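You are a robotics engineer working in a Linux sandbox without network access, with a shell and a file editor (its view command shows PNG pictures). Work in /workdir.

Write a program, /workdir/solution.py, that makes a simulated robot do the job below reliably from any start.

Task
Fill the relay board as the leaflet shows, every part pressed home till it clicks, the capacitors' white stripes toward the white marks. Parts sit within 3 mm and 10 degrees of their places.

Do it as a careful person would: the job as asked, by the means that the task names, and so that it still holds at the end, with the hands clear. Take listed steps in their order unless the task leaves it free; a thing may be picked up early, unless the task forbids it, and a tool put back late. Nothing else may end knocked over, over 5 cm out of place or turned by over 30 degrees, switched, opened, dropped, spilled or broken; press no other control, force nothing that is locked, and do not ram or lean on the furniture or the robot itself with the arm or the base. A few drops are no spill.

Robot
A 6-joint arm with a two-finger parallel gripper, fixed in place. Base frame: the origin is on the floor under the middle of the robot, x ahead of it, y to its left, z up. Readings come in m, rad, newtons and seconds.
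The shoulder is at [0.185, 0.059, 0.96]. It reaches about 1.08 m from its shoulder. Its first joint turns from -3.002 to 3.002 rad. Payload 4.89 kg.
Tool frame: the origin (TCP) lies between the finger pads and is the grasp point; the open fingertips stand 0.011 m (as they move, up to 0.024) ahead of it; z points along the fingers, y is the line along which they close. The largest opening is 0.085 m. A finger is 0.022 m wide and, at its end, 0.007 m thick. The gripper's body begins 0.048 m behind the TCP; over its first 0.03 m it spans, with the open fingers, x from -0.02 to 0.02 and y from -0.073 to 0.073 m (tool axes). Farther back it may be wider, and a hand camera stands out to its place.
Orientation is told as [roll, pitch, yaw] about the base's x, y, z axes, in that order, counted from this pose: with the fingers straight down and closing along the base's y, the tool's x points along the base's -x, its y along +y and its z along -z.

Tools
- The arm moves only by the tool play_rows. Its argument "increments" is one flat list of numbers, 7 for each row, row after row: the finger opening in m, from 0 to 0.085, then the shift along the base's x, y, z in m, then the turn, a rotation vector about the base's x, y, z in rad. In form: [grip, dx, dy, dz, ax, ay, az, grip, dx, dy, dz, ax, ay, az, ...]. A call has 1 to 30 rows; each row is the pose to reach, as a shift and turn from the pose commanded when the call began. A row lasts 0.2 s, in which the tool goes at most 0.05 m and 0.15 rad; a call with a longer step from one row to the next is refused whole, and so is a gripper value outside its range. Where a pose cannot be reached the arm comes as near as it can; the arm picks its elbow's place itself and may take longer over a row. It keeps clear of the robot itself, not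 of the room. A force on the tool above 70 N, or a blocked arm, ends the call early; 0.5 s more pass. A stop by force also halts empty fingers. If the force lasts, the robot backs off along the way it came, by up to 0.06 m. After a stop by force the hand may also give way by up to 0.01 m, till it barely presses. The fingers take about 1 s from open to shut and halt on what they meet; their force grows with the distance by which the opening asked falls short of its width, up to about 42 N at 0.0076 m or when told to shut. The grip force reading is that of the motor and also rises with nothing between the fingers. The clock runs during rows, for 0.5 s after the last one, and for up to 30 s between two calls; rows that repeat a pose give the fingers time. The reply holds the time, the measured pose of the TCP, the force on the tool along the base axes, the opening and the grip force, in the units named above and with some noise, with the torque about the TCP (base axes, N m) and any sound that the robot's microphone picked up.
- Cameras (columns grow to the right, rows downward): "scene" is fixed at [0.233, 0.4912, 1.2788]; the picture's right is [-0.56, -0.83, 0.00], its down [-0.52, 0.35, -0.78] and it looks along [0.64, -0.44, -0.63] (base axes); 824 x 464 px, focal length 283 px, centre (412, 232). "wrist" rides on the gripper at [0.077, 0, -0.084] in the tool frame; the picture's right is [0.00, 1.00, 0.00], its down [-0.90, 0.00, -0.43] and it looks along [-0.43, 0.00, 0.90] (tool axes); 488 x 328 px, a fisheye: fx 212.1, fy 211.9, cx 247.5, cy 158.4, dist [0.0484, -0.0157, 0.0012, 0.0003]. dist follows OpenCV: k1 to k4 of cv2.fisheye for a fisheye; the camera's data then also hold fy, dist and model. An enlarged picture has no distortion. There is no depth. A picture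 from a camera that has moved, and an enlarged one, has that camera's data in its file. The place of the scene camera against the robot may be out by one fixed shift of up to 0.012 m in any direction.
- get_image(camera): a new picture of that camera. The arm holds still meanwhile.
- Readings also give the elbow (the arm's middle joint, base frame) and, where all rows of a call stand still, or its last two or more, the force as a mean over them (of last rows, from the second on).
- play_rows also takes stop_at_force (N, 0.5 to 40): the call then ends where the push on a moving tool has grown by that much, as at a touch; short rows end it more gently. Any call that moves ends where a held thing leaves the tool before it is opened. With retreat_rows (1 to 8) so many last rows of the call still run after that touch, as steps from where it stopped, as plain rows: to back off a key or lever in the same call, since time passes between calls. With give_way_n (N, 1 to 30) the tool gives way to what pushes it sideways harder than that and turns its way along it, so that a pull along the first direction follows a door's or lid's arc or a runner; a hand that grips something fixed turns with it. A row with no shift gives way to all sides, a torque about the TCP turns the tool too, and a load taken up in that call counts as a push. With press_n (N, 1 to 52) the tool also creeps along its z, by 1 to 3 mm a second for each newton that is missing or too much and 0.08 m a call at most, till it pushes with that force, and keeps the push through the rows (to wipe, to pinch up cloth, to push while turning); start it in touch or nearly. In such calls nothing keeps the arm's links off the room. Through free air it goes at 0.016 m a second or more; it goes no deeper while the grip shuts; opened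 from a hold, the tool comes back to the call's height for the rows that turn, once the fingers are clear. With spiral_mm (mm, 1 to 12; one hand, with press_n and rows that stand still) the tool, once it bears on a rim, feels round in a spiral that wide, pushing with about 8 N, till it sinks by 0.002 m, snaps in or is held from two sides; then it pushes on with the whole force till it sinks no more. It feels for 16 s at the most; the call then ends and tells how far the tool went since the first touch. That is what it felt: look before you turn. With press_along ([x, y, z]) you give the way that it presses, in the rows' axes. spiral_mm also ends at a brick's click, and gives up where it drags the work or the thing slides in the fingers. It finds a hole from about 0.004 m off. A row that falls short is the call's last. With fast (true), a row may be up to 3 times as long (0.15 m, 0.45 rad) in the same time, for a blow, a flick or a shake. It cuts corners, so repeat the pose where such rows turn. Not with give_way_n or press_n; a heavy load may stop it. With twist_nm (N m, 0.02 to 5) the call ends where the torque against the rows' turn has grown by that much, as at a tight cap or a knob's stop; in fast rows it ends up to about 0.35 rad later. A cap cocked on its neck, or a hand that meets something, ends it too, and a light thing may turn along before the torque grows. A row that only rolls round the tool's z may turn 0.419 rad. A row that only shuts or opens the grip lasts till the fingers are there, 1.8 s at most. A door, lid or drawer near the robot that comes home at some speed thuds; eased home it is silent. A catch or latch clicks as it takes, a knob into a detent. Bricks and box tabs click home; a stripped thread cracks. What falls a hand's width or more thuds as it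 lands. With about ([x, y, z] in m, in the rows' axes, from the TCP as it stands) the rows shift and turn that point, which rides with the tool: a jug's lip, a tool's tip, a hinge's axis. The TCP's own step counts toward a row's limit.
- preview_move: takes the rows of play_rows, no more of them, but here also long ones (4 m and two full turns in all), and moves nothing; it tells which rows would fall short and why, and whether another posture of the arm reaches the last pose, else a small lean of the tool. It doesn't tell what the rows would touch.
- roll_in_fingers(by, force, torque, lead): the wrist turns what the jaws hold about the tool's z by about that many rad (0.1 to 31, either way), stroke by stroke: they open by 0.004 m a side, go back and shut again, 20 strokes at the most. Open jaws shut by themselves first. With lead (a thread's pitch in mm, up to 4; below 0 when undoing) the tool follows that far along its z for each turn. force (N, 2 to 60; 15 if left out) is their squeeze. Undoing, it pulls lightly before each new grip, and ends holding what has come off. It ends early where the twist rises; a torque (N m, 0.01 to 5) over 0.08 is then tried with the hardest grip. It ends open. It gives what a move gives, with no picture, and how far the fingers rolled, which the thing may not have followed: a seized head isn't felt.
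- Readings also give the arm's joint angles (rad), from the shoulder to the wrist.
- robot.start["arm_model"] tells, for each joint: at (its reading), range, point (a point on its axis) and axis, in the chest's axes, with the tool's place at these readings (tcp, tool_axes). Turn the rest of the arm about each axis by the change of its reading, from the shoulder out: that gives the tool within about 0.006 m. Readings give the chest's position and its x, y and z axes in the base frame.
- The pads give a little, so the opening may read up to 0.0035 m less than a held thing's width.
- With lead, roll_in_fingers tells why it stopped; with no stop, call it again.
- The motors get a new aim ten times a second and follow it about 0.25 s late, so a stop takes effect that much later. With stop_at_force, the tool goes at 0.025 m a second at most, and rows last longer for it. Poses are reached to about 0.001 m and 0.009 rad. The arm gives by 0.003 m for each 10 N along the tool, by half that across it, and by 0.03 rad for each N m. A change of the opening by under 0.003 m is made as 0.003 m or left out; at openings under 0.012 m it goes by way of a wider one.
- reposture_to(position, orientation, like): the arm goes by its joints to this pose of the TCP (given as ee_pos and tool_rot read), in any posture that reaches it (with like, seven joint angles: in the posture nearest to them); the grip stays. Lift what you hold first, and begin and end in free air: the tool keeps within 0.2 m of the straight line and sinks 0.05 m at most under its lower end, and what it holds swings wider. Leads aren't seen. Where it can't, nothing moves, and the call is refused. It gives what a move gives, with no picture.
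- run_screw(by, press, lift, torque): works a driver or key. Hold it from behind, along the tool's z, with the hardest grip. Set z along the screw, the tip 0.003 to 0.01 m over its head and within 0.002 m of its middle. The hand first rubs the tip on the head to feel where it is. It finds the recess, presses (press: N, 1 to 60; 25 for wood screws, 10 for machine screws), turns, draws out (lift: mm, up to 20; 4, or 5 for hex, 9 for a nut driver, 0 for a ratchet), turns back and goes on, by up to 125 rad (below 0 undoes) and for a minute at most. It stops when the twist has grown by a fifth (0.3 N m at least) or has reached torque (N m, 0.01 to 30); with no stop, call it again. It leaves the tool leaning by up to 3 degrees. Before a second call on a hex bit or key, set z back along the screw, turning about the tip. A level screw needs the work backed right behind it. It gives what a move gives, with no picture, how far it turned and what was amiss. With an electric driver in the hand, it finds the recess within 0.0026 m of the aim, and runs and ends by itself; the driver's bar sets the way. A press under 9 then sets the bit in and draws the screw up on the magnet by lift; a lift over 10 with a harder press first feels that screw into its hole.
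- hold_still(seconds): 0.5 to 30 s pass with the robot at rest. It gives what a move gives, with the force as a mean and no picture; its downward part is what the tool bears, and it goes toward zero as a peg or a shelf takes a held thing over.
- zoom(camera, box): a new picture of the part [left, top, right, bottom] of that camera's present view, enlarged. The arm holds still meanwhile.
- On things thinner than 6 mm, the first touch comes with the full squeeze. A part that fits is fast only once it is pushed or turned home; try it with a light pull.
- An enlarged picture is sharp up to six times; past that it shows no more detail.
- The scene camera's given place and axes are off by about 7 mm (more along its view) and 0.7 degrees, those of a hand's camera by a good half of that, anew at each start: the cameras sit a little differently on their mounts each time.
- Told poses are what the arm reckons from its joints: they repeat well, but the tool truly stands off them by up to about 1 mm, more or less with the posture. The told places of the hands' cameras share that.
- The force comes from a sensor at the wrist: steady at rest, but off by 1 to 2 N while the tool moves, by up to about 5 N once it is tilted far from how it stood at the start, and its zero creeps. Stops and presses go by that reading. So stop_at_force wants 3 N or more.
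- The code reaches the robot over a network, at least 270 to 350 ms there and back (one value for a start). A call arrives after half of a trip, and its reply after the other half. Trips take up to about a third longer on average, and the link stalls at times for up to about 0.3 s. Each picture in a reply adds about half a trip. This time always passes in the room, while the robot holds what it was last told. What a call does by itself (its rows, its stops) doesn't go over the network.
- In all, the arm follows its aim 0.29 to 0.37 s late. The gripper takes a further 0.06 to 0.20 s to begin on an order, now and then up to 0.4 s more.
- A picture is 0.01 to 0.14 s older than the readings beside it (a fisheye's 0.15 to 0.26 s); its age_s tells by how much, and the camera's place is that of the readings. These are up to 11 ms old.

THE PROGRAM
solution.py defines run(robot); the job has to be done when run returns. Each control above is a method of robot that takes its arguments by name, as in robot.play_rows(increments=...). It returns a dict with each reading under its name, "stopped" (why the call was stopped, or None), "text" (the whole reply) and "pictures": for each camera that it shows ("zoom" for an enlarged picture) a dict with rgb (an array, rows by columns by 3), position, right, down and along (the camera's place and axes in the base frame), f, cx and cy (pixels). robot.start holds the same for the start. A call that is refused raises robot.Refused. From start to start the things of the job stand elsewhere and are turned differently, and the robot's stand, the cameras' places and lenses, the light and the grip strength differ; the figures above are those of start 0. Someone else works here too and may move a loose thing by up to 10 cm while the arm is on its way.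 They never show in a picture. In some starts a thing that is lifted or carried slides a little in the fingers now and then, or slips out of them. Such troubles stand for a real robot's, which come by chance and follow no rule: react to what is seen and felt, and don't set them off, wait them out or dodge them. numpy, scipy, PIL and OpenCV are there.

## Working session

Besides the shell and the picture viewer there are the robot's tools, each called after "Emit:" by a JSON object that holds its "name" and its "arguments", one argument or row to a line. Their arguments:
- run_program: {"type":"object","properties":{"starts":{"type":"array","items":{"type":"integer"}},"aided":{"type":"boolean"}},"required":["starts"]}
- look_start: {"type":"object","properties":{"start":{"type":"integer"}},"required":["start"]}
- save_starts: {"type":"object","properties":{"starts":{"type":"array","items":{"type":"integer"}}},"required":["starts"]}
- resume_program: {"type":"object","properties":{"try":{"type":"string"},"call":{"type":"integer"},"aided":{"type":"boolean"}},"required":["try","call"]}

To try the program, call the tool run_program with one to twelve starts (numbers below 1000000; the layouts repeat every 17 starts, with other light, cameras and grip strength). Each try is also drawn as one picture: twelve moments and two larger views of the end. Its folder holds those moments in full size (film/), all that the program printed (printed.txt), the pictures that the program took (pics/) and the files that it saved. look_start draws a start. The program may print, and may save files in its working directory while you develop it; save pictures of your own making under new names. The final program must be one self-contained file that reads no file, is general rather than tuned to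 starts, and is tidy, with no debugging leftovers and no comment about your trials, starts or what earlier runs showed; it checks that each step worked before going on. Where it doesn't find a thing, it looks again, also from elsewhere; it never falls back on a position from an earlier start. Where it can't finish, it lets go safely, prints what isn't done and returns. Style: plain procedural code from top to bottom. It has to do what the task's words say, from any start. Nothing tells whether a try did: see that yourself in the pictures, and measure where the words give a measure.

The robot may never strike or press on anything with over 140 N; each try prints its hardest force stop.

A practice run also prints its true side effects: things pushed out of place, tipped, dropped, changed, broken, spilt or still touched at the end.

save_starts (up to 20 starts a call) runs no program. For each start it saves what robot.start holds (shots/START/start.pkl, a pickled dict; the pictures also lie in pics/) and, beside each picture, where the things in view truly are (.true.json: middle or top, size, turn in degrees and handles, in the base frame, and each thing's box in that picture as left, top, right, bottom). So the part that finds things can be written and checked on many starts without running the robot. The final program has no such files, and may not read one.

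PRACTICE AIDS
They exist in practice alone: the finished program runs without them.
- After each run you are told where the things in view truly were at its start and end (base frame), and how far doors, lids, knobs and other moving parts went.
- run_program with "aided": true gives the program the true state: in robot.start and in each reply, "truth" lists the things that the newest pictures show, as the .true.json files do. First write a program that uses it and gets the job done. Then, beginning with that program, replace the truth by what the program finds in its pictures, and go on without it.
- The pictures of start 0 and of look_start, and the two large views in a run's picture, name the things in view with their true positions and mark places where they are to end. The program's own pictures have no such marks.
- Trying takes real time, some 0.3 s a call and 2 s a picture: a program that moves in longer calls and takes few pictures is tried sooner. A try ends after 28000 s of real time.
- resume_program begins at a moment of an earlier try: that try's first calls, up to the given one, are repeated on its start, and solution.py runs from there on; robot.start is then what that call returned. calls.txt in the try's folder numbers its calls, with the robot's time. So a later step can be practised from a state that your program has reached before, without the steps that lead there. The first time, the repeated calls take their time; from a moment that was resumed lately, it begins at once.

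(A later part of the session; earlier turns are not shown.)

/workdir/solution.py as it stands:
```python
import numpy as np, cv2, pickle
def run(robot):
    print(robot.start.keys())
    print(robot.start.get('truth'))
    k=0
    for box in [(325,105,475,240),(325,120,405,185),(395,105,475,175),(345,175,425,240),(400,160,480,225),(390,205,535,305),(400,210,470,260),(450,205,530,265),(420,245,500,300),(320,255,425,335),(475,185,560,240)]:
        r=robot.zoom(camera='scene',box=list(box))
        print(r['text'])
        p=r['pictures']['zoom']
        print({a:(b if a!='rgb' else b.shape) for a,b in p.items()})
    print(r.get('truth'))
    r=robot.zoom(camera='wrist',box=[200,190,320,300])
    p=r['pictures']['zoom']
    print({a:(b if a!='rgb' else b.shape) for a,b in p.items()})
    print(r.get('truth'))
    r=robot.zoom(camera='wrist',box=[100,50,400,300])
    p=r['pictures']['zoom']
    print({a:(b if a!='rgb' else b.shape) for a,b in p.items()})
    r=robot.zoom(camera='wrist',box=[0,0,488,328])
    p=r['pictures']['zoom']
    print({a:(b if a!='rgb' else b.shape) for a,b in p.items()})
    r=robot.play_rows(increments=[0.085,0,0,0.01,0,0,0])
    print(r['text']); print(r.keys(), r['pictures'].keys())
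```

View /workdir/v/a.png

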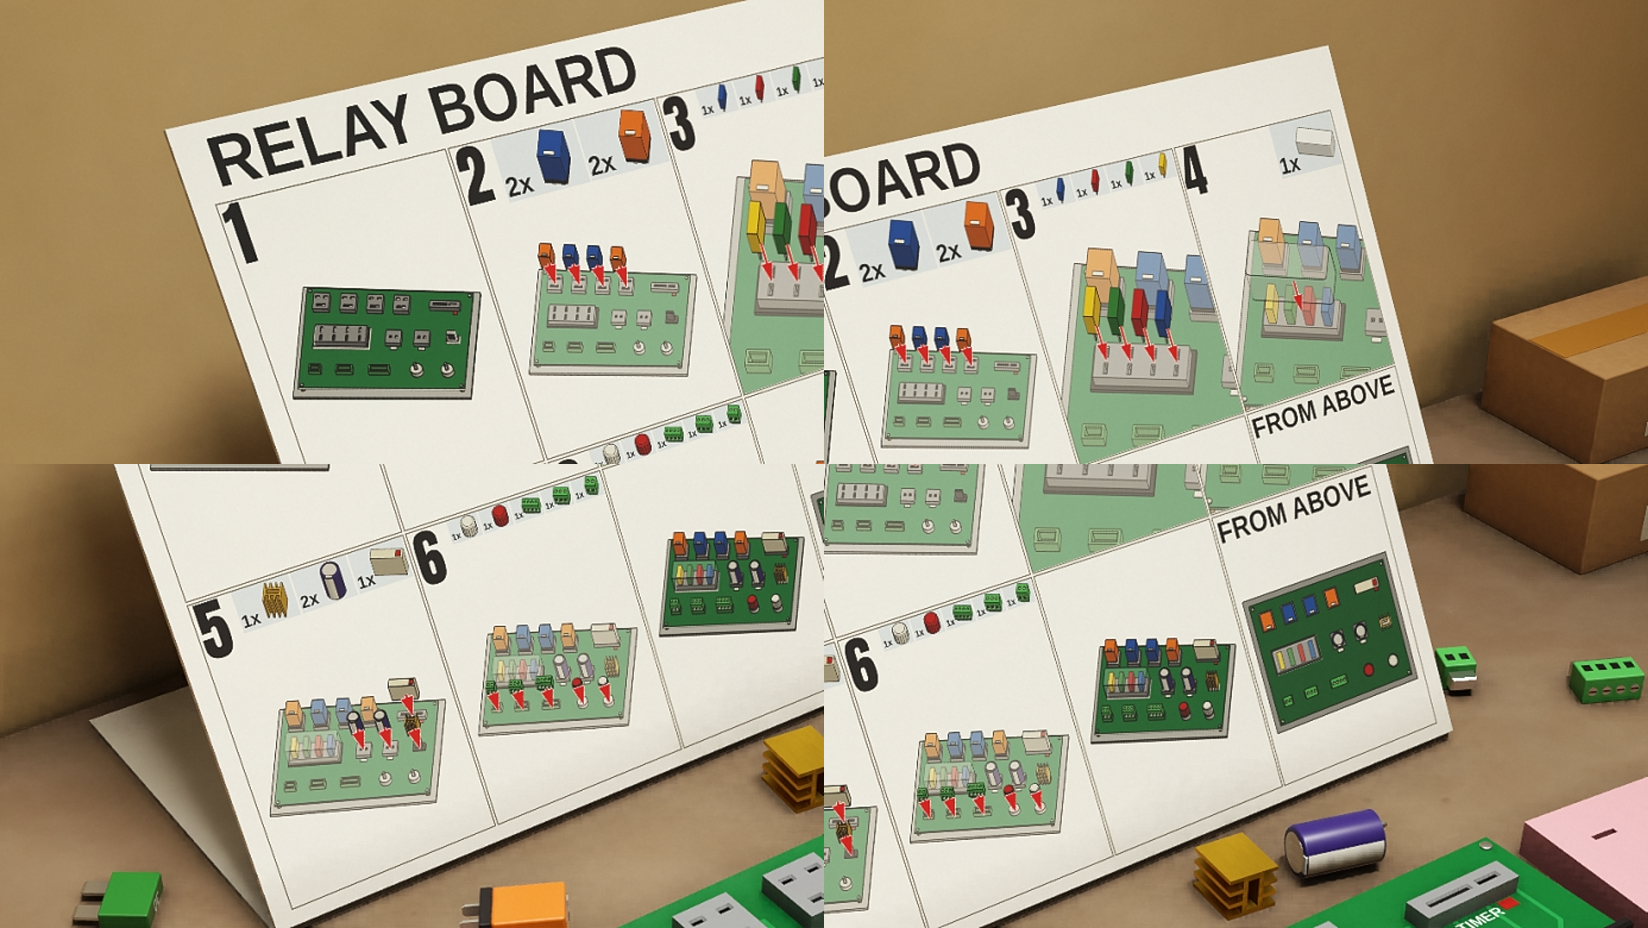

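View /workdir/v/b.png

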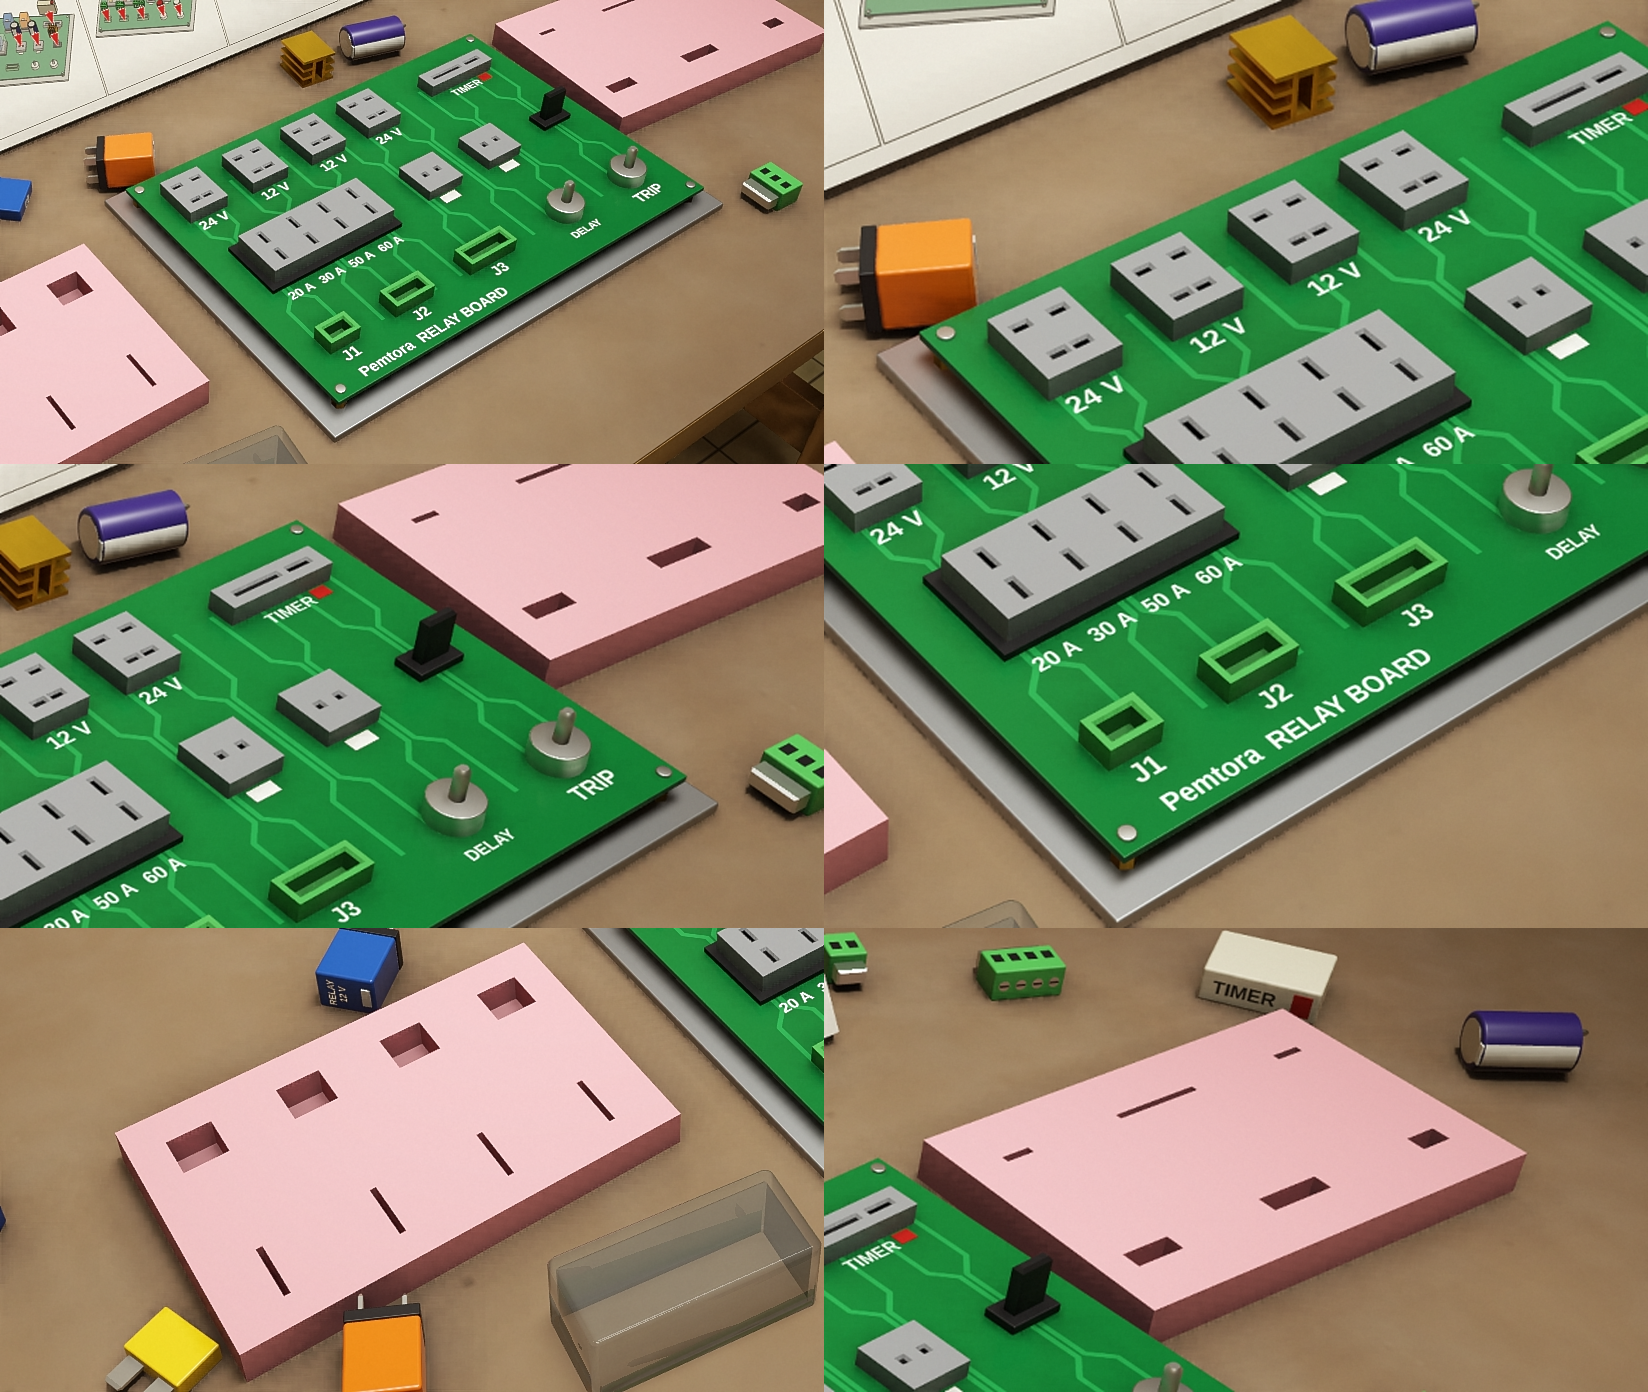

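View /workdir/runs/002_start0/film.png

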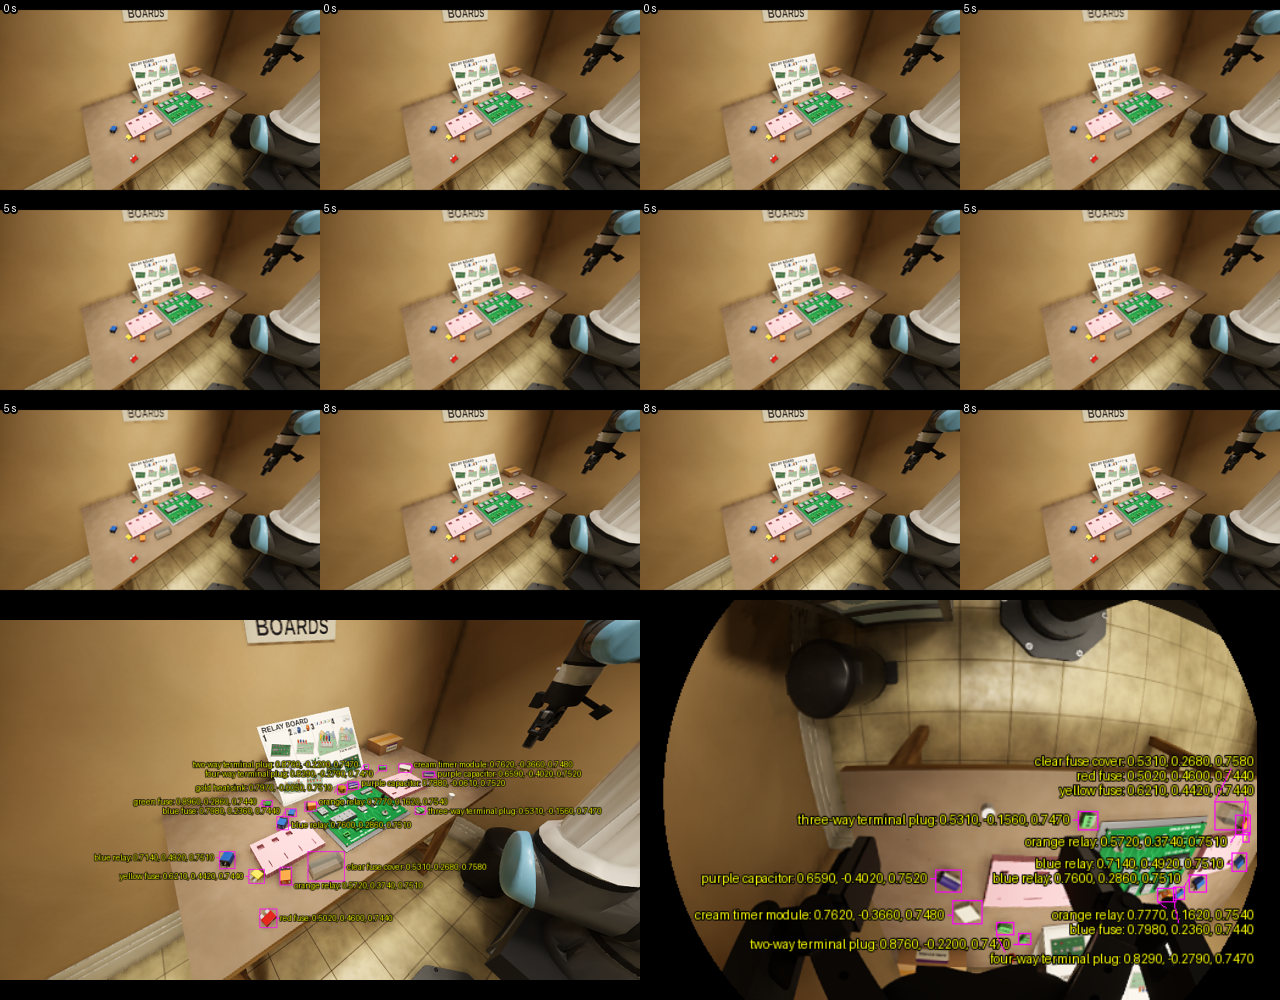

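```bash
cd /workdir; python3 - <<'E'
import json,pickle
for s in range(17):
    d={}
    th=json.load(open(f'/workdir/shots/{s}/pics/000_scene.true.json'))['things']
    th2=json.load(open(f'/workdir/shots/{s}/pics/000_wrist.true.json'))['things']
    st=pickle.load(open(f'shots/{s}/start.pkl','rb'))
    print(s,st['ee_pos'],st['chest position'],st['pictures']['scene']['position'],st['pictures']['scene']['f'],st['pictures']['wrist']['f'],st['pictures']['wrist']['rgb'].shape)
    seen=set();o=[]
    for t in th+th2:
        k=(t['name'],tuple(t['centre']))
        if k in seen: continue
        seen.add(k)
        n=''.join(w[:2] for w in t['name'].split())
        o.append(f"{n}({t['centre'][0]:.2f},{t['centre'][1]:.2f},{t['centre'][2]:.3f},t{t['tilt']})")
    print('   ',' '.join(o))
E
```

```text
0 [0.3829, -0.3713, 1.0095] [-0.0, -0.0, 0.9599] [0.233  0.4912 1.2788] 282.8 212.1 (328, 488, 3)
    orre(0.57,0.37,0.751,t90) blre(0.76,0.29,0.751,t90) blre(0.71,0.49,0.751,t90) orre(0.78,0.16,0.754,t85) crtimo(0.76,-0.37,0.748,t90) yefu(0.62,0.44,0.744,t90) grfu(0.90,0.29,0.744,t90) refu(0.50,0.46,0.744,t90) blfu(0.80,0.24,0.744,t90) clfuco(0.53,0.27,0.758,t0) puca(0.66,-0.40,0.752,t90) puca(0.79,-0.06,0.752,t90) twtepl(0.88,-0.22,0.747,t90) thtepl(0.53,-0.16,0.747,t90) fotepl(0.83,-0.28,0.747,t90) gohesi(0.80,-0.01,0.751,t90)
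1 [0.4207, 0.4081, 1.0565] [0.0001, 0.0001, 0.9599] [ 0.0537 -0.6324  1.4424] 287.5 212.1 (328, 488, 3)
    orre(0.78,0.39,0.751,t90) blre(0.53,0.20,0.753,t90) blre(0.84,0.28,0.751,t90) orre(0.75,0.43,0.751,t90) crtimo(0.83,-0.42,0.748,t90) yefu(0.60,0.49,0.744,t90) grfu(0.49,0.25,0.744,t90) refu(0.49,0.36,0.744,t90) blfu(0.56,0.36,0.744,t90) clfuco(0.78,0.27,0.758,t0) puca(0.55,-0.17,0.752,t90) puca(0.56,-0.25,0.752,t90) twtepl(0.77,-0.11,0.749,t59) thtepl(0.55,-0.32,0.747,t90) fotepl(0.83,-0.26,0.747,t90) gohesi(0.76,-0.27,0.751,t90)
2 [0.5207, -0.1323, 1.0542] [0.0, 0.0003, 0.96] [0.0599 0.4883 1.4384] 327.3 212.1 (328, 488, 3)
    orre(0.72,0.38,0.751,t90) blre(0.94,0.25,0.751,t90) blre(0.88,0.34,0.751,t90) orre(0.77,0.35,0.751,t90) crtimo(0.81,-0.50,0.754,t106) yefu(0.88,0.26,0.744,t90) grfu(0.64,0.19,0.744,t90) refu(0.76,0.10,0.745,t75) blfu(0.68,0.09,0.749,t101) clfuco(0.88,0.15,0.758,t0) puca(0.69,-0.26,0.753,t90) puca(0.75,-0.27,0.752,t90) twtepl(0.81,-0.23,0.749,t60) thtepl(0.90,-0.14,0.747,t90) fotepl(0.64,-0.28,0.747,t90) gohesi(0.86,-0.28,0.751,t90)
3 [0.4508, -0.428, 1.0637] [-0.0001, 0.0, 0.96] [0.4127 0.4901 1.2793] 270.3 212.1 (328, 488, 3)
    orre(0.47,0.10,0.753,t95) blre(0.66,0.16,0.751,t90) blre(0.52,0.27,0.751,t90) orre(0.55,0.15,0.754,t93) crtimo(0.45,-0.25,0.748,t90) yefu(0.85,0.23,0.744,t90) grfu(0.74,0.13,0.744,t90) refu(0.77,0.25,0.744,t90) blfu(0.45,0.23,0.744,t90) clfuco(0.89,0.32,0.758,t0) puca(0.77,0.04,0.753,t90) puca(0.50,-0.44,0.752,t90) twtepl(0.72,-0.41,0.747,t90) thtepl(0.57,-0.43,0.747,t90) fotepl(0.57,-0.18,0.751,t91) gohesi(0.61,-0.51,0.751,t90)
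4 [0.5773, 0.0789, 1.06] [0.0003, 0.0001, 0.9601] [ 0.4079 -0.489   1.4365] 373.6 212.1 (328, 488, 3)
    orre(0.85,0.28,0.751,t90) blre(0.87,0.22,0.754,t93) blre(0.68,0.26,0.751,t90) orre(0.75,0.25,0.754,t92) crtimo(0.76,-0.36,0.748,t90) yefu(0.94,0.40,0.744,t90) grfu(0.65,0.38,0.744,t90) refu(0.89,0.48,0.744,t90) blfu(0.65,0.48,0.744,t90) clfuco(0.97,0.33,0.758,t0) puca(0.68,-0.26,0.752,t90) puca(0.87,-0.14,0.752,t90) twtepl(0.62,-0.11,0.747,t90) thtepl(0.65,-0.18,0.747,t90) fotepl(0.68,-0.33,0.747,t90) gohesi(1.00,-0.20,0.751,t90)
5 [0.4646, -0.1871, 1.0801] [0.0001, 0.0001, 0.96] [0.413  0.4917 1.2785] 248.8 212.1 (328, 488, 3)
    orre(0.85,0.45,0.751,t90) blre(0.76,0.49,0.751,t90) blre(0.68,0.28,0.751,t90) orre(0.92,0.43,0.751,t90) crtimo(0.96,-0.36,0.748,t90) yefu(1.03,0.35,0.744,t90) grfu(0.87,0.11,0.746,t73) refu(0.64,0.34,0.744,t90) blfu(0.59,0.42,0.744,t90) clfuco(0.88,0.30,0.758,t0) puca(0.90,-0.02,0.752,t90) puca(0.89,-0.28,0.752,t90) twtepl(0.63,-0.31,0.747,t90) thtepl(0.70,-0.34,0.747,t90) fotepl(0.84,-0.09,0.749,t70) gohesi(0.91,-0.17,0.751,t90)
6 [0.4205, 0.3863, 1.0041] [0.0, -0.0001, 0.9603] [ 0.0591 -0.6333  1.2849] 323.7 212.1 (328, 488, 3)
    orre(0.57,0.49,0.751,t90) blre(0.75,0.46,0.751,t90) blre(0.80,0.38,0.751,t90) orre(0.85,0.39,0.751,t90) crtimo(0.78,-0.14,0.748,t90) yefu(0.53,0.19,0.748,t90) grfu(0.80,0.12,0.744,t90) refu(0.57,0.56,0.744,t90) blfu(0.80,0.24,0.744,t90) puca(0.49,0.10,0.753,t90) puca(0.85,-0.12,0.752,t90) twtepl(0.69,-0.04,0.747,t90) thtepl(0.76,-0.29,0.747,t90) fotepl(0.86,-0.25,0.747,t90) gohesi(0.80,0.06,0.751,t90) smrekn(0.50,-0.26,0.749,t0)
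7 [0.5922, -0.1146, 1.0588] [-0.0, 0.0001, 0.9598] [ 0.4129 -0.4941  1.2772] 311.6 212.1 (328, 488, 3)
    orre(0.73,-0.01,0.753,t86) blre(0.71,0.17,0.751,t90) blre(0.74,0.42,0.751,t90) orre(0.66,0.15,0.757,t107) crtimo(0.58,-0.48,0.748,t90) yefu(0.74,0.25,0.744,t90) grfu(0.75,0.08,0.744,t90) refu(0.43,0.09,0.744,t90) blfu(0.79,0.38,0.744,t90) clfuco(0.48,0.24,0.758,t0) puca(0.48,-0.29,0.752,t90) puca(0.80,-0.41,0.752,t90) twtepl(0.78,-0.33,0.747,t90) thtepl(0.53,-0.20,0.747,t90) fotepl(0.70,-0.41,0.747,t90) gohesi(0.73,-0.21,0.751,t90)
8 [0.5455, 0.1276, 1.0572] [0.0, -0.0, 0.9599] [0.0627 0.6455 1.4365] 312.5 212.1 (328, 488, 3)
    orre(0.64,0.34,0.751,t90) blre(0.59,0.32,0.751,t90) blre(0.59,0.18,0.751,t90) orre(0.76,0.36,0.751,t90) crtimo(0.59,-0.30,0.748,t90) yefu(0.61,0.12,0.744,t90) grfu(0.75,0.09,0.750,t100) refu(0.62,0.26,0.744,t90) blfu(0.81,0.13,0.744,t90) clfuco(0.86,0.20,0.758,t0) puca(0.74,-0.53,0.752,t90) puca(0.84,-0.28,0.752,t90) twtepl(0.81,-0.35,0.747,t90) thtepl(0.83,-0.22,0.747,t90) fotepl(0.63,-0.39,0.747,t90) gohesi(0.85,-0.05,0.751,t90)
9 [0.3521, -0.2728, 1.0151] [0.0001, 0.0001, 0.9601] [0.4095 0.4919 1.4357] 302.5 212.1 (328, 488, 3)
    orre(0.71,0.25,0.751,t90) blre(0.63,0.46,0.751,t90) blre(0.82,0.37,0.751,t90) orre(0.85,0.10,0.751,t90) crtimo(0.89,-0.34,0.748,t90) yefu(0.55,0.41,0.744,t90) grfu(0.59,0.24,0.749,t100) refu(0.58,0.49,0.744,t90) blfu(0.83,0.26,0.744,t90) clfuco(0.92,0.45,0.758,t0) puca(0.87,0.02,0.752,t90) puca(0.59,-0.15,0.752,t90) twtepl(0.71,-0.08,0.751,t90) thtepl(0.61,-0.28,0.747,t90) fotepl(0.64,-0.37,0.747,t90) gohesi(0.89,-0.20,0.751,t90)
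10 [0.5084, -0.1785, 1.0181] [0.0, -0.0001, 0.9599] [0.2365 0.6477 1.4401] 248.8 212.1 (328, 488, 3)
    orre(0.52,0.45,0.751,t90) blre(0.48,0.39,0.751,t90) blre(0.71,0.47,0.751,t90) orre(0.56,0.51,0.751,t90) crtimo(0.76,-0.36,0.748,t90) yefu(0.72,0.24,0.747,t89) grfu(0.66,0.24,0.748,t99) refu(0.48,0.31,0.744,t90) blfu(0.88,0.34,0.744,t90) clfuco(0.75,0.37,0.758,t0) puca(0.53,-0.17,0.752,t90) puca(0.50,-0.14,0.752,t90) twtepl(0.74,-0.05,0.747,t90) thtepl(0.79,-0.21,0.747,t90) fotepl(0.76,-0.27,0.747,t90) gohesi(0.50,-0.31,0.751,t90)
11 [0.3698, 0.2945, 1.0094] [0.0001, 0.0, 0.96] [ 0.397  -0.486   1.2773] 248.8 212.1 (328, 488, 3)
    orre(0.76,0.41,0.751,t90) blre(0.80,0.37,0.751,t90) blre(0.60,0.50,0.751,t90) orre(0.79,0.27,0.751,t90) crtimo(0.62,-0.37,0.748,t90) yefu(0.50,0.43,0.744,t90) grfu(0.54,0.29,0.744,t90) refu(0.52,0.38,0.744,t90) blfu(0.80,0.12,0.744,t90) clfuco(0.91,0.39,0.758,t0) puca(0.82,0.08,0.752,t90) puca(0.81,-0.19,0.752,t90) twtepl(0.54,-0.14,0.747,t90) thtepl(0.87,-0.18,0.747,t90) fotepl(0.53,-0.32,0.747,t90) gohesi(0.79,-0.13,0.751,t90)
12 [0.3772, -0.3619, 1.0025] [0.0, -0.0001, 0.9598] [0.2249 0.485  1.279 ] 294.0 212.1 (328, 488, 3)
    orre(0.75,0.47,0.751,t90) blre(0.60,0.30,0.751,t90) blre(0.90,0.10,0.751,t90) orre(0.82,0.46,0.751,t90) crtimo(0.79,-0.40,0.748,t90) yefu(0.65,0.39,0.744,t90) grfu(0.86,0.27,0.744,t90) refu(0.59,0.27,0.744,t90) blfu(0.90,0.16,0.744,t90) clfuco(0.93,0.32,0.758,t0) puca(0.62,0.08,0.753,t90) puca(0.96,-0.35,0.752,t90) twtepl(0.88,-0.12,0.747,t90) thtepl(0.88,-0.40,0.747,t90) fotepl(0.67,-0.17,0.747,t90) gohesi(0.89,-0.21,0.751,t90)
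13 [0.51, 0.1513, 1.0813] [0.0001, -0.0001, 0.9599] [ 0.2318 -0.6366  1.2821] 281.3 212.1 (328, 488, 3)
    orre(0.72,0.25,0.754,t92) blre(0.75,0.45,0.751,t90) blre(0.63,0.50,0.751,t90) orre(0.77,0.15,0.755,t94) crtimo(0.53,-0.24,0.748,t90) yefu(0.59,0.23,0.750,t99) grfu(0.50,0.28,0.744,t90) refu(0.86,0.36,0.744,t90) blfu(0.53,0.21,0.745,t93) clfuco(0.77,0.34,0.758,t0) puca(0.78,0.05,0.752,t90) puca(0.87,-0.22,0.752,t90) twtepl(0.81,-0.15,0.747,t90) thtepl(0.66,-0.34,0.747,t90) fotepl(0.57,-0.28,0.747,t90) gohesi(0.80,-0.07,0.751,t90)
14 [0.5628, 0.2156, 1.0072] [-0.0002, 0.0001, 0.9601] [ 0.4025 -0.6331  1.2808] 339.0 212.1 (328, 488, 3)
    orre(0.90,0.22,0.751,t90) blre(0.83,0.25,0.754,t87) blre(0.68,0.28,0.751,t90) orre(0.63,0.18,0.754,t91) crtimo(0.85,-0.08,0.753,t103) yefu(0.62,0.36,0.744,t90) grfu(0.72,0.52,0.744,t90) refu(0.59,0.28,0.744,t90) blfu(0.63,0.12,0.748,t95) clfuco(0.92,0.35,0.758,t0) puca(0.64,-0.13,0.752,t90) puca(0.95,-0.26,0.752,t90) twtepl(0.64,-0.26,0.747,t90) thtepl(0.76,-0.36,0.747,t90) fotepl(0.89,-0.22,0.747,t90) gohesi(0.67,-0.38,0.751,t90)
15 [0.5571, 0.0629, 1.0076] [0.0001, -0.0002, 0.9598] [0.4139 0.6439 1.2781] 286.5 212.1 (328, 488, 3)
    orre(0.78,0.20,0.751,t90) blre(0.55,0.26,0.751,t90) blre(0.74,0.27,0.751,t90) orre(0.67,0.52,0.751,t90) crtimo(0.78,-0.14,0.748,t90) yefu(0.88,0.34,0.744,t90) grfu(0.91,0.41,0.744,t90) refu(0.76,0.53,0.744,t90) blfu(0.57,0.53,0.744,t90) clfuco(0.79,0.36,0.758,t0) puca(0.83,-0.34,0.752,t90) puca(0.59,-0.35,0.752,t90) twtepl(0.82,-0.24,0.747,t90) thtepl(0.79,-0.35,0.747,t90) fotepl(0.76,-0.18,0.747,t90) gohesi(0.50,-0.32,0.751,t90)
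16 [0.5161, 0.2327, 0.9962] [-0.0001, -0.0001, 0.9599] [ 0.4123 -0.6409  1.2783] 314.8 212.1 (328, 488, 3)
    orre(0.85,0.25,0.751,t90) blre(0.80,0.01,0.751,t90) blre(0.80,0.29,0.751,t90) orre(0.79,0.13,0.751,t90) crtimo(0.68,-0.51,0.748,t90) yefu(0.48,0.34,0.744,t90) grfu(0.68,0.10,0.747,t87) refu(0.55,0.17,0.744,t90) blfu(0.53,-0.13,0.748,t102) clfuco(0.71,0.39,0.758,t0) puca(0.57,-0.52,0.752,t90) puca(0.66,-0.45,0.752,t90) twtepl(0.54,-0.45,0.747,t90) thtepl(0.81,-0.10,0.747,t90) fotepl(0.81,-0.23,0.747,t90) gohesi(0.53,-0.37,0.751,t90)
```

```bash
cd /workdir; python3 -c "
import cv2,numpy as np
ims=[cv2.resize(cv2.imread(f'shots/{s}/pics/000_scene.png'),(618,348),interpolation=cv2.INTER_AREA) for s in range(4,17)]
ims+= [ims[0]*0]*2
cv2.imwrite('v/a.png',np.vstack([np.hstack(ims[i:i+3]) for i in range(0,15,3)]))
"
```

```text
(no output)
```

View /workdir/v/a.png

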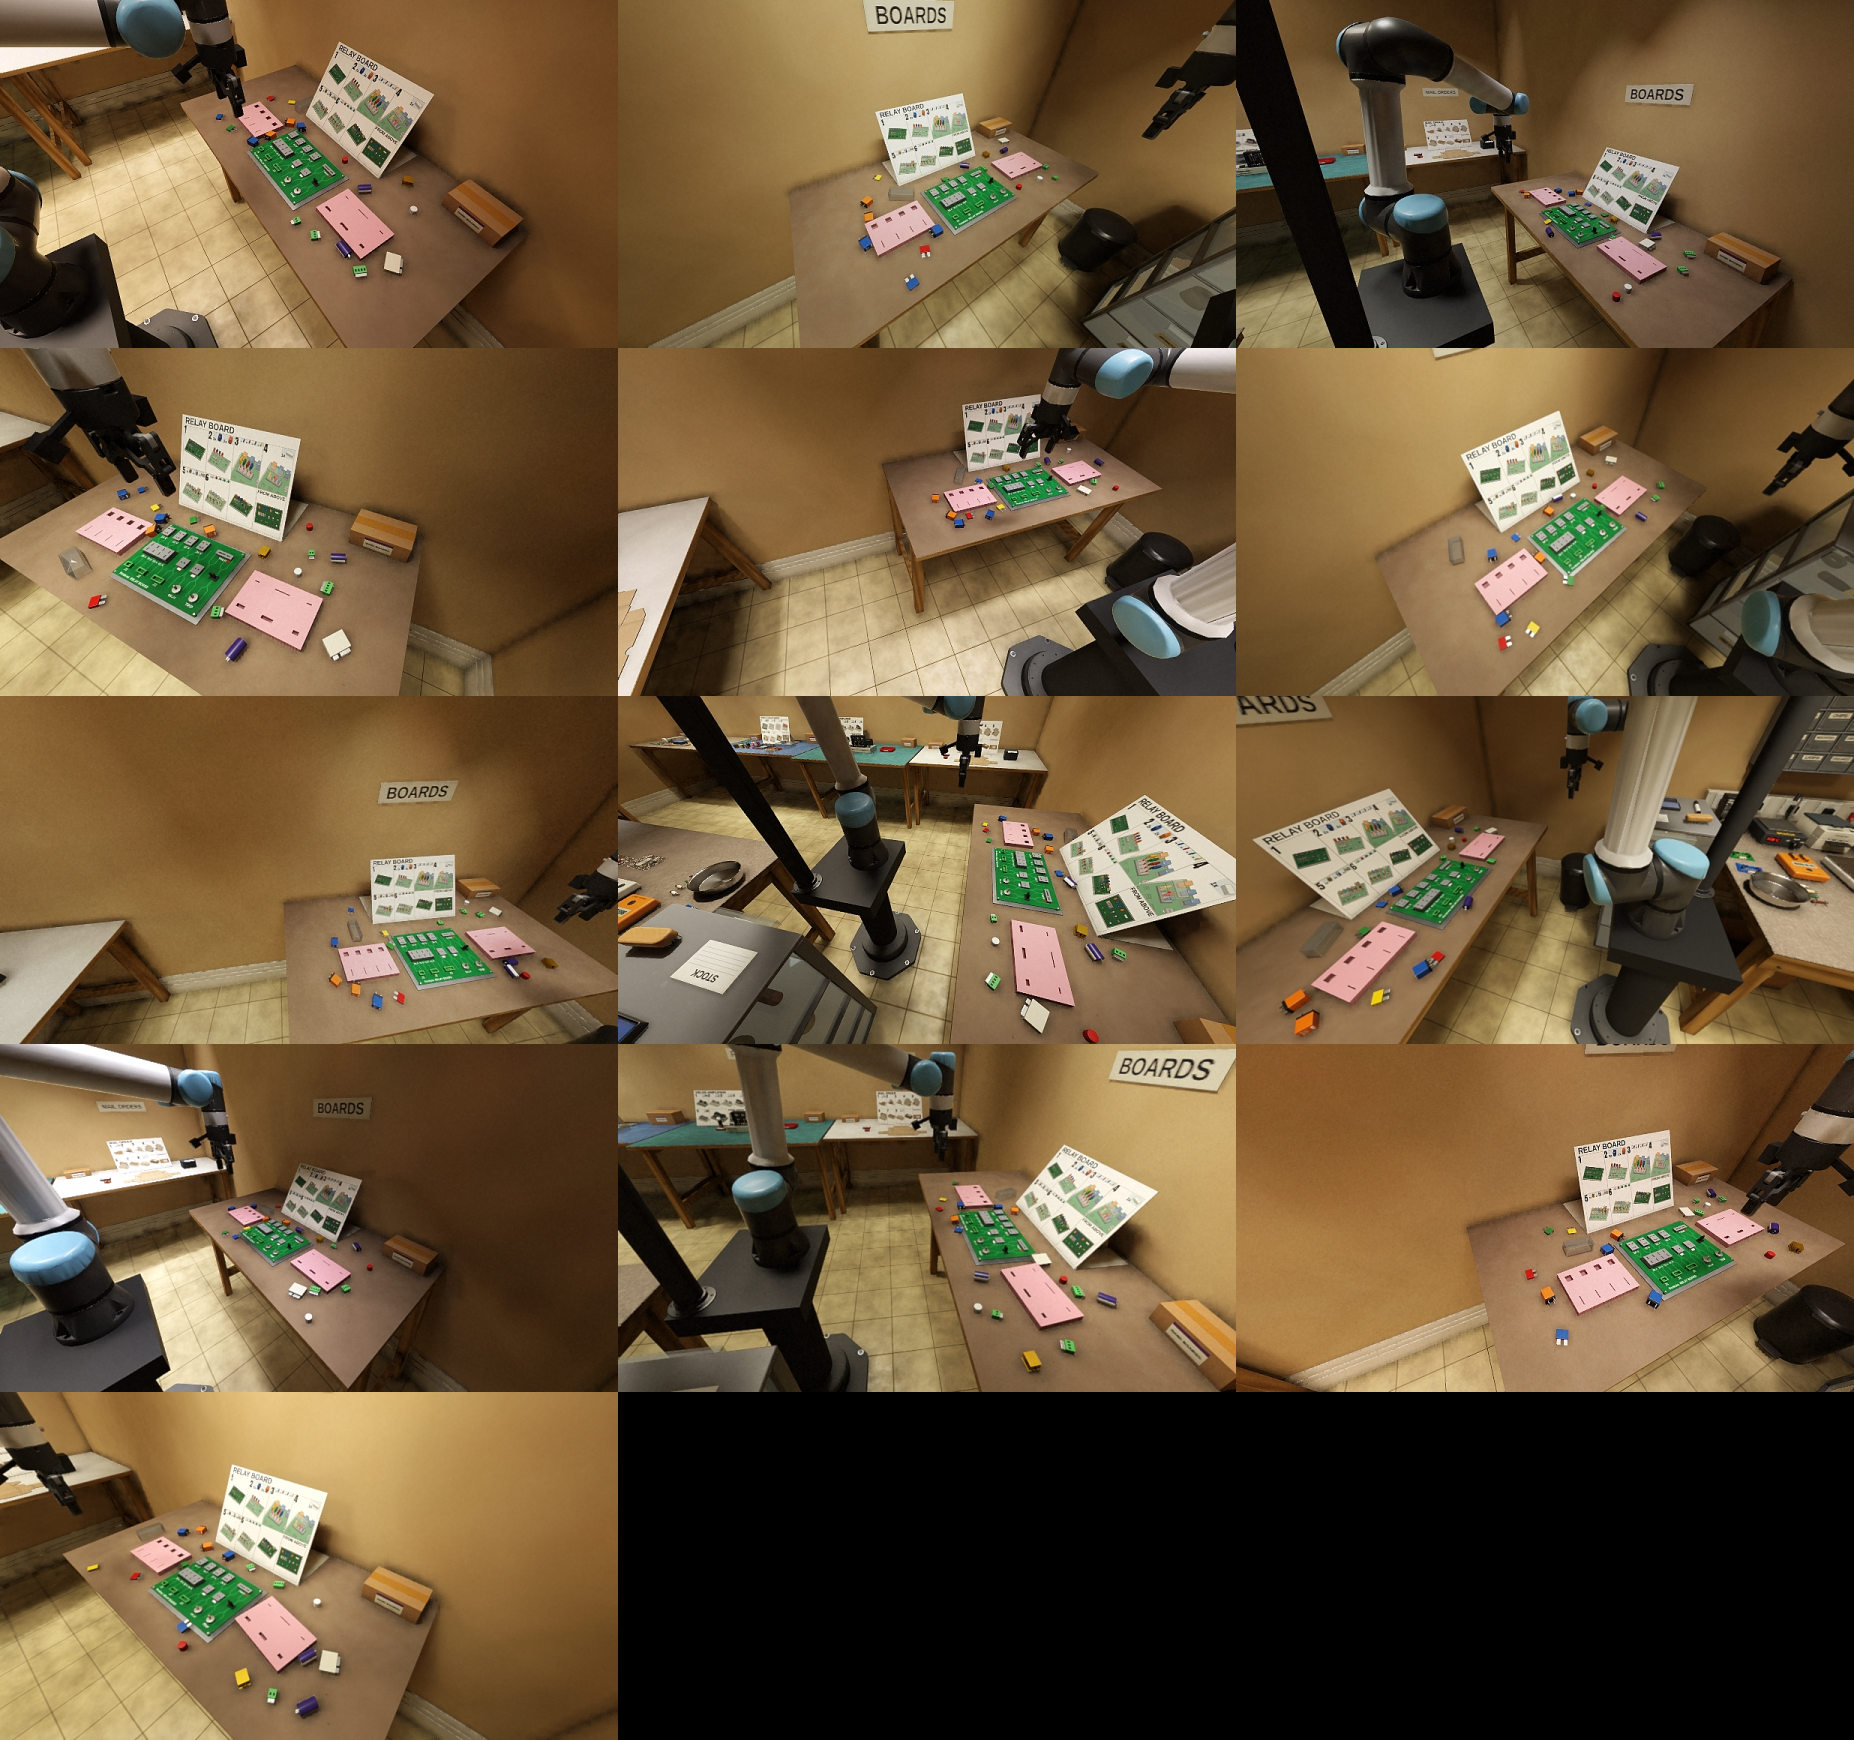

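```bash
mkdir -p /workdir/dev; cd /workdir; cat > dev/base0.py <<'E'
import numpy as np, cv2, pickle, time
from scipy.spatial.transform import Rotation as Rot
R0=np.diag([-1.,1,-1])
def rv(v): return Rot.from_rotvec(np.array(v,float)).as_matrix()
def Rz(a): return rv([0,0,a])
def Ry(a): return rv([0,a,0])
def Rx(a): return rv([a,0,0])
class S: pass
def init(robot):
    S.robot=robot; S.r=robot.start; S.grip=0.085; S.log=[]
def pose():
    return np.array(S.r['ee_pos']), Rot.from_euler('xyz',S.r['tool_rot']).as_matrix()@R0
def goto(p,R,grip=None,step=0.045,astep=0.14,hold=1,**kw):
    if grip is not None: S.grip=grip
    p0,Ra=pose(); d=np.array(p)-p0; w=Rot.from_matrix(R@Ra.T).as_rotvec()
    n=int(max(1,np.ceil(np.linalg.norm(d)/step),np.ceil(np.linalg.norm(w)/astep)))
    done=0
    while done<n:
        m=min(28,n-done)
        rows=[[S.grip,*(d*k/n),*(w*k/n)] for k in range(1,m+1)]
        done+=m
        if done==n: rows+=[rows[-1]]*hold
        S.r=S.robot.play_rows(increments=[float(x) for r in rows for x in r],**kw)
        if S.r['stopped']: print('stopped',S.r['stopped']); break
    return S.r
CP=np.array([0.077,0,-0.084]); CA=np.array([-0.4305,0,0.9026]); CD=np.array([-0.9026,0,-0.4305]); CRt=np.array([0,1.,0])
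def fish(P):
    p,R=pose(); v=R.T@(np.array(P)-p)-CP
    x,y,z=v@CRt,v@CD,v@CA
    th=np.arctan2(np.hypot(x,y),z); r=th*(1+0.0484*th**2-0.0157*th**4)*212
    h=max(np.hypot(x,y),1e-9)
    return 247.5+r*x/h,158.4+r*y/h
def keep(r,name,tag):
    S.r=r
    pic=dict(r['pictures'][name]); pic.update(tag=tag,ee_pos=r['ee_pos'],tool_rot=r['tool_rot'],q=r['joint angles'],grip=r['gripper_width'],truth=r.get('truth'))
    S.log.append(pic); return pic
def wz(P,half,tag):
    u,v=fish(P)
    return keep(S.robot.zoom(camera='wrist',box=[int(max(0,u-half)),int(max(0,v-half)),int(min(488,u+half)),int(min(328,v+half))]),'zoom',tag)
def sz(P,half,tag):
    c=S.robot.start['pictures']['scene']; v=np.array(P)-c['position']
    u=c['cx']+c['f']*(v@c['right'])/(v@c['along']); w=c['cy']+c['f']*(v@c['down'])/(v@c['along'])
    return keep(S.robot.zoom(camera='scene',box=[int(max(0,u-half)),int(max(0,w-half*.56)),int(min(824,u+half)),int(min(464,w+half*.56))]),'zoom',tag)
def view(P,dist,yaw,tilt,off=0.0):
    """camera ray 'off' rad from its axis toward the fingers hits P"""
    R=Rz(yaw)@Ry(tilt)@R0
    ray=R@(CA*np.cos(off)+CD*np.sin(off))
    return np.array(P)-dist*ray-R@CP,R
def save(n): pickle.dump(S.log,open(n,'wb'))
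E
cat > dev/e1.py <<'E'
def run(robot):
    init(robot)
    t0=time.time()
    goto([0.55,0.30,1.0],R0)
    for yaw in (0,0.6,1.17,2.2):
        goto([0.55,0.30,0.93],Rz(yaw)@R0)
        sz([0.55,0.30,1.02],150,'grip')
    goto([0.55,0.30,0.93],Rz(1.0)@R0,grip=0.028,hold=6)
    sz([0.55,0.30,0.97],80,'grip')
    goto([0.55,0.30,0.93],Rz(1.0)@R0,grip=0.0,hold=6)
    sz([0.55,0.30,0.97],80,'grip')
    goto([0.55,0.30,1.0],R0,grip=0.085)
    B=[0.65,0.03,0.755]
    for yaw,tilt,d in [(0,0.44,0.36),(0,0,0.33),(1.2,0.2,0.33),(-1.2,0.2,0.33),(-2.6,0.3,0.33)]:
        t=time.time()
        goto(*view(B,d,yaw,tilt,-0.1)); print('move',time.time()-t,S.r['t'],S.r['joint angles']);t=time.time()
        keep(robot.get_image(camera='wrist'),'wrist','full'); print('img',time.time()-t);t=time.time()
        wz(B,110,'board'); print('zoom',time.time()-t)
    save('log.pkl')
    print(time.time()-t0)
E
cat dev/base0.py dev/e1.py > solution.py
```

```text
(no output)
```

Emit:
{"name": "run_program", "arguments": {
  "starts": [0],
  "aided": true
}}

```text
start 0: the program crashed; ended at 6 s after 3 calls; force stops 0; side effects: none; picture: runs/003_start0/film.png
truly, at the start (base frame, m): orange relay middle [0.572, 0.374, 0.751], turned 124.0 degrees; blue relay middle [0.76, 0.286, 0.751], turned 132.0 degrees; blue relay middle [0.714, 0.492, 0.751], turned -43.0 degrees; orange relay middle [0.777, 0.162, 0.754], turned 0.0 degrees; cream timer module middle [0.762, -0.366, 0.748], turned -153.0 degrees; yellow fuse middle [0.621, 0.442, 0.744], turned 110.0 degrees; green fuse middle [0.896, 0.286, 0.744], turned 54.0 degrees; red fuse middle [0.502, 0.46, 0.744], turned 15.0 degrees; blue fuse middle [0.798, 0.236, 0.744], turned 46.0 degrees; clear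 fuse cover middle [0.531, 0.268, 0.758], turned -98.0 degrees; purple capacitor middle [0.659, -0.402, 0.752], turned -127.0 degrees; purple capacitor middle [0.788, -0.061, 0.752], turned -105.0 degrees; two-way terminal plug middle [0.876, -0.22, 0.747], turned 64.0 degrees; three-way terminal plug middle [0.531, -0.156, 0.747], turned -3.0 degrees; four-way terminal plug middle [0.829, -0.279, 0.747], turned -116.0 degrees; gold heat sink middle [0.797, -0.005, 0.751], turned -4.0 degrees
truly, at the end (base frame, m): orange relay middle [0.572, 0.374, 0.751], turned 124.0 degrees; blue relay middle [0.76, 0.286, 0.751], turned 132.0 degrees; blue relay middle [0.714, 0.492, 0.751], turned -43.0 degrees; orange relay middle [0.777, 0.162, 0.754], turned 0.0 degrees; cream timer module middle [0.762, -0.366, 0.748], turned -153.0 degrees; yellow fuse middle [0.621, 0.442, 0.744], turned 110.0 degrees; green fuse middle [0.896, 0.286, 0.744], turned 54.0 degrees; red fuse middle [0.502, 0.46, 0.744], turned 15.0 degrees; blue fuse middle [0.798, 0.236, 0.744], turned 46.0 degrees; clear fuse cover middle [0.531, 0.268, 0.758], turned -98.0 degrees; purple capacitor middle [0.659, -0.402, 0.752], turned -127.0 degrees; purple capacitor middle [0.788, -0.061, 0.752], turned -105.0 degrees; two-way terminal plug middle [0.876, -0.22, 0.747], turned 64.0 degrees; three-way terminal plug middle [0.531, -0.156, 0.747], turned -3.0 degrees; four-way terminal plug middle [0.829, -0.279, 0.747], turned -116.0 degrees; gold heat sink middle [0.797, -0.005, 0.751], turned -4.0 degrees
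Traceback (most recent call last):
  File "solution.py", line 56, in run
    sz([0.55,0.30,1.02],150,'grip')
    ~~^^^^^^^^^^^^^^^^^^^^^^^^^^^^^
  File "solution.py", line 43, in sz
    return keep(S.robot.zoom(camera='scene',box=[int(max(0,u-half)),int(max(0,w-half*.56)),int(min(824,u+half)),int(min(464,w+half*.56))]),'zoom',tag)
  File "solution.py", line 35, in keep
    pic=dict(r['pictures'][name]); pic.update(tag=tag,ee_pos=r['ee_pos'],tool_rot=r['tool_rot'],q=r['joint angles'],grip=r['gripper_width'],truth=r.get('truth'))
                                                             ~^^^^^^^^^^
KeyError: 'ee_pos'
```

```bash
cd /workdir; python3 - <<'E'
s=open('dev/base0.py').read()
s=s.replace("""    S.r=r
    pic=dict(r['pictures'][name]); pic.update(tag=tag,ee_pos=r['ee_pos'],tool_rot=r['tool_rot'],q=r['joint angles'],grip=r['gripper_width'],truth=r.get('truth'))""",
"""    pic=dict(r['pictures'][name]); tr=r.get('truth'); r=S.r
    pic.update(tag=tag,ee_pos=r['ee_pos'],tool_rot=r['tool_rot'],q=r['joint angles'],grip=r['gripper_width'],truth=tr)""")
open('dev/base0.py','w').write(s)
E
cat dev/base0.py dev/e1.py > solution.py
```

```text
(no output)
```

Emit:
{"name": "run_program", "arguments": {
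  "starts": [0]
}}

```text
start 0: the program ran to its end; ended at 45 s after 29 calls; force stops 0; side effects: none; picture: runs/004_start0/film.png
truly, at the start (base frame, m): orange relay middle [0.572, 0.374, 0.751], turned 124.0 degrees; blue relay middle [0.76, 0.286, 0.751], turned 132.0 degrees; blue relay middle [0.714, 0.492, 0.751], turned -43.0 degrees; orange relay middle [0.777, 0.162, 0.754], turned 0.0 degrees; cream timer module middle [0.762, -0.366, 0.748], turned -153.0 degrees; yellow fuse middle [0.621, 0.442, 0.744], turned 110.0 degrees; green fuse middle [0.896, 0.286, 0.744], turned 54.0 degrees; red fuse middle [0.502, 0.46, 0.744], turned 15.0 degrees; blue fuse middle [0.798, 0.236, 0.744], turned 46.0 degrees; clear fuse cover middle [0.531, 0.268, 0.758], turned -98.0 degrees; purple capacitor middle [0.659, -0.402, 0.752], turned -127.0 degrees; purple capacitor middle [0.788, -0.061, 0.752], turned -105.0 degrees; two-way terminal plug middle [0.876, -0.22, 0.747], turned 64.0 degrees; three-way terminal plug middle [0.531, -0.156, 0.747], turned -3.0 degrees; four-way terminal plug middle [0.829, -0.279, 0.747], turned -116.0 degrees; gold heat sink middle [0.797, -0.005, 0.751], turned -4.0 degrees
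truly, at the end (base frame, m): orange relay middle [0.572, 0.374, 0.751], turned 124.0 degrees; blue relay middle [0.76, 0.286, 0.751], turned 132.0 degrees; blue relay middle [0.714, 0.492, 0.751], turned -43.0 degrees; orange relay middle [0.777, 0.162, 0.754], turned 0.0 degrees; cream timer module middle [0.762, -0.366, 0.748], turned -153.0 degrees; yellow fuse middle [0.621, 0.442, 0.744], turned 110.0 degrees; green fuse middle [0.896, 0.286, 0.744], turned 54.0 degrees; red fuse middle [0.502, 0.46, 0.744], turned 15.0 degrees; blue fuse middle [0.798, 0.236, 0.744], turned 46.0 degrees; clear fuse cover middle [0.531, 0.268, 0.758], turned -98.0 degrees; purple capacitor middle [0.659, -0.402, 0.752], turned -127.0 degrees; purple capacitor middle [0.788, -0.061, 0.752], turned -105.0 degrees; two-way terminal plug middle [0.876, -0.22, 0.747], turned 64.0 degrees; three-way terminal plug middle [0.531, -0.156, 0.747], turned -3.0 degrees; four-way terminal plug middle [0.829, -0.279, 0.747], turned -116.0 degrees; gold heat sink middle [0.797, -0.005, 0.751], turned -4.0 degrees
move 1.7946557998657227 27.6 [-0.14, 0.682, 0.0, 0.948, 1.192, 1.623, -0.127]
img 1.482893705368042
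zoom 0.8518939018249512
move 1.0737006664276123 30.5 [-0.188, 0.188, 0.0, 1.785, 1.974, 1.571, -0.188]
img 1.0463535785675049
zoom 0.786510705947876
move 1.4211430549621582 34.4 [-0.082, 0.321, 0.0, 1.606, 1.873, 1.763, -1.278]
img 1.0638082027435303
zoom 0.8202047348022461
move 2.038902759552002 40.0 [-0.262, 0.309, 0.0, 1.604, 1.792, 1.41, 0.925]
img 1.2218689918518066
zoom 0.7945957183837891
move 1.5482213497161865 44.3 [-0.319, 0.096, 0.0, 1.983, 2.281, 1.347, 2.311]
img 1.134106159210205
zoom 0.8331477642059326
36.10523843765259
```

```bash
cd /workdir; ls runs/004_start0 . ; cat > dev/mont.py <<'E'
import cv2,numpy as np,pickle,sys
def mont(ims,cols,out,scale=1.0):
    h=max(i.shape[0] for i in ims); w=max(i.shape[1] for i in ims)
    ims=[cv2.copyMakeBorder(i,0,h-i.shape[0],0,w-i.shape[1],0) for i in ims]
    while len(ims)%cols: ims.append(ims[0]*0)
    m=np.vstack([np.hstack(ims[i:i+cols]) for i in range(0,len(ims),cols)])
    if scale!=1: m=cv2.resize(m,None,fx=scale,fy=scale,interpolation=cv2.INTER_AREA if scale<1 else cv2.INTER_CUBIC)
    cv2.imwrite(out,np.ascontiguousarray(m[:,:,::-1]))
E
python3 - <<'E'
import sys; sys.path.insert(0,'dev')
from mont import *
L=pickle.load(open('runs/004_start0/log.pkl','rb'))
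mont([p['rgb'] for p in L if p['tag']=='grip'],2,'v/a.png')
mont([p['rgb'] for p in L if p['tag']=='full'][:3]+[p['rgb'] for p in L if p['tag']=='board'],4,'v/b.png')
E
```

```text
.:
dev
pics
runs
shots
solution.py
start0
v

runs/004_start0:
calls.txt
film
film.png
log.pkl
pics
printed.txt
solution.py
```

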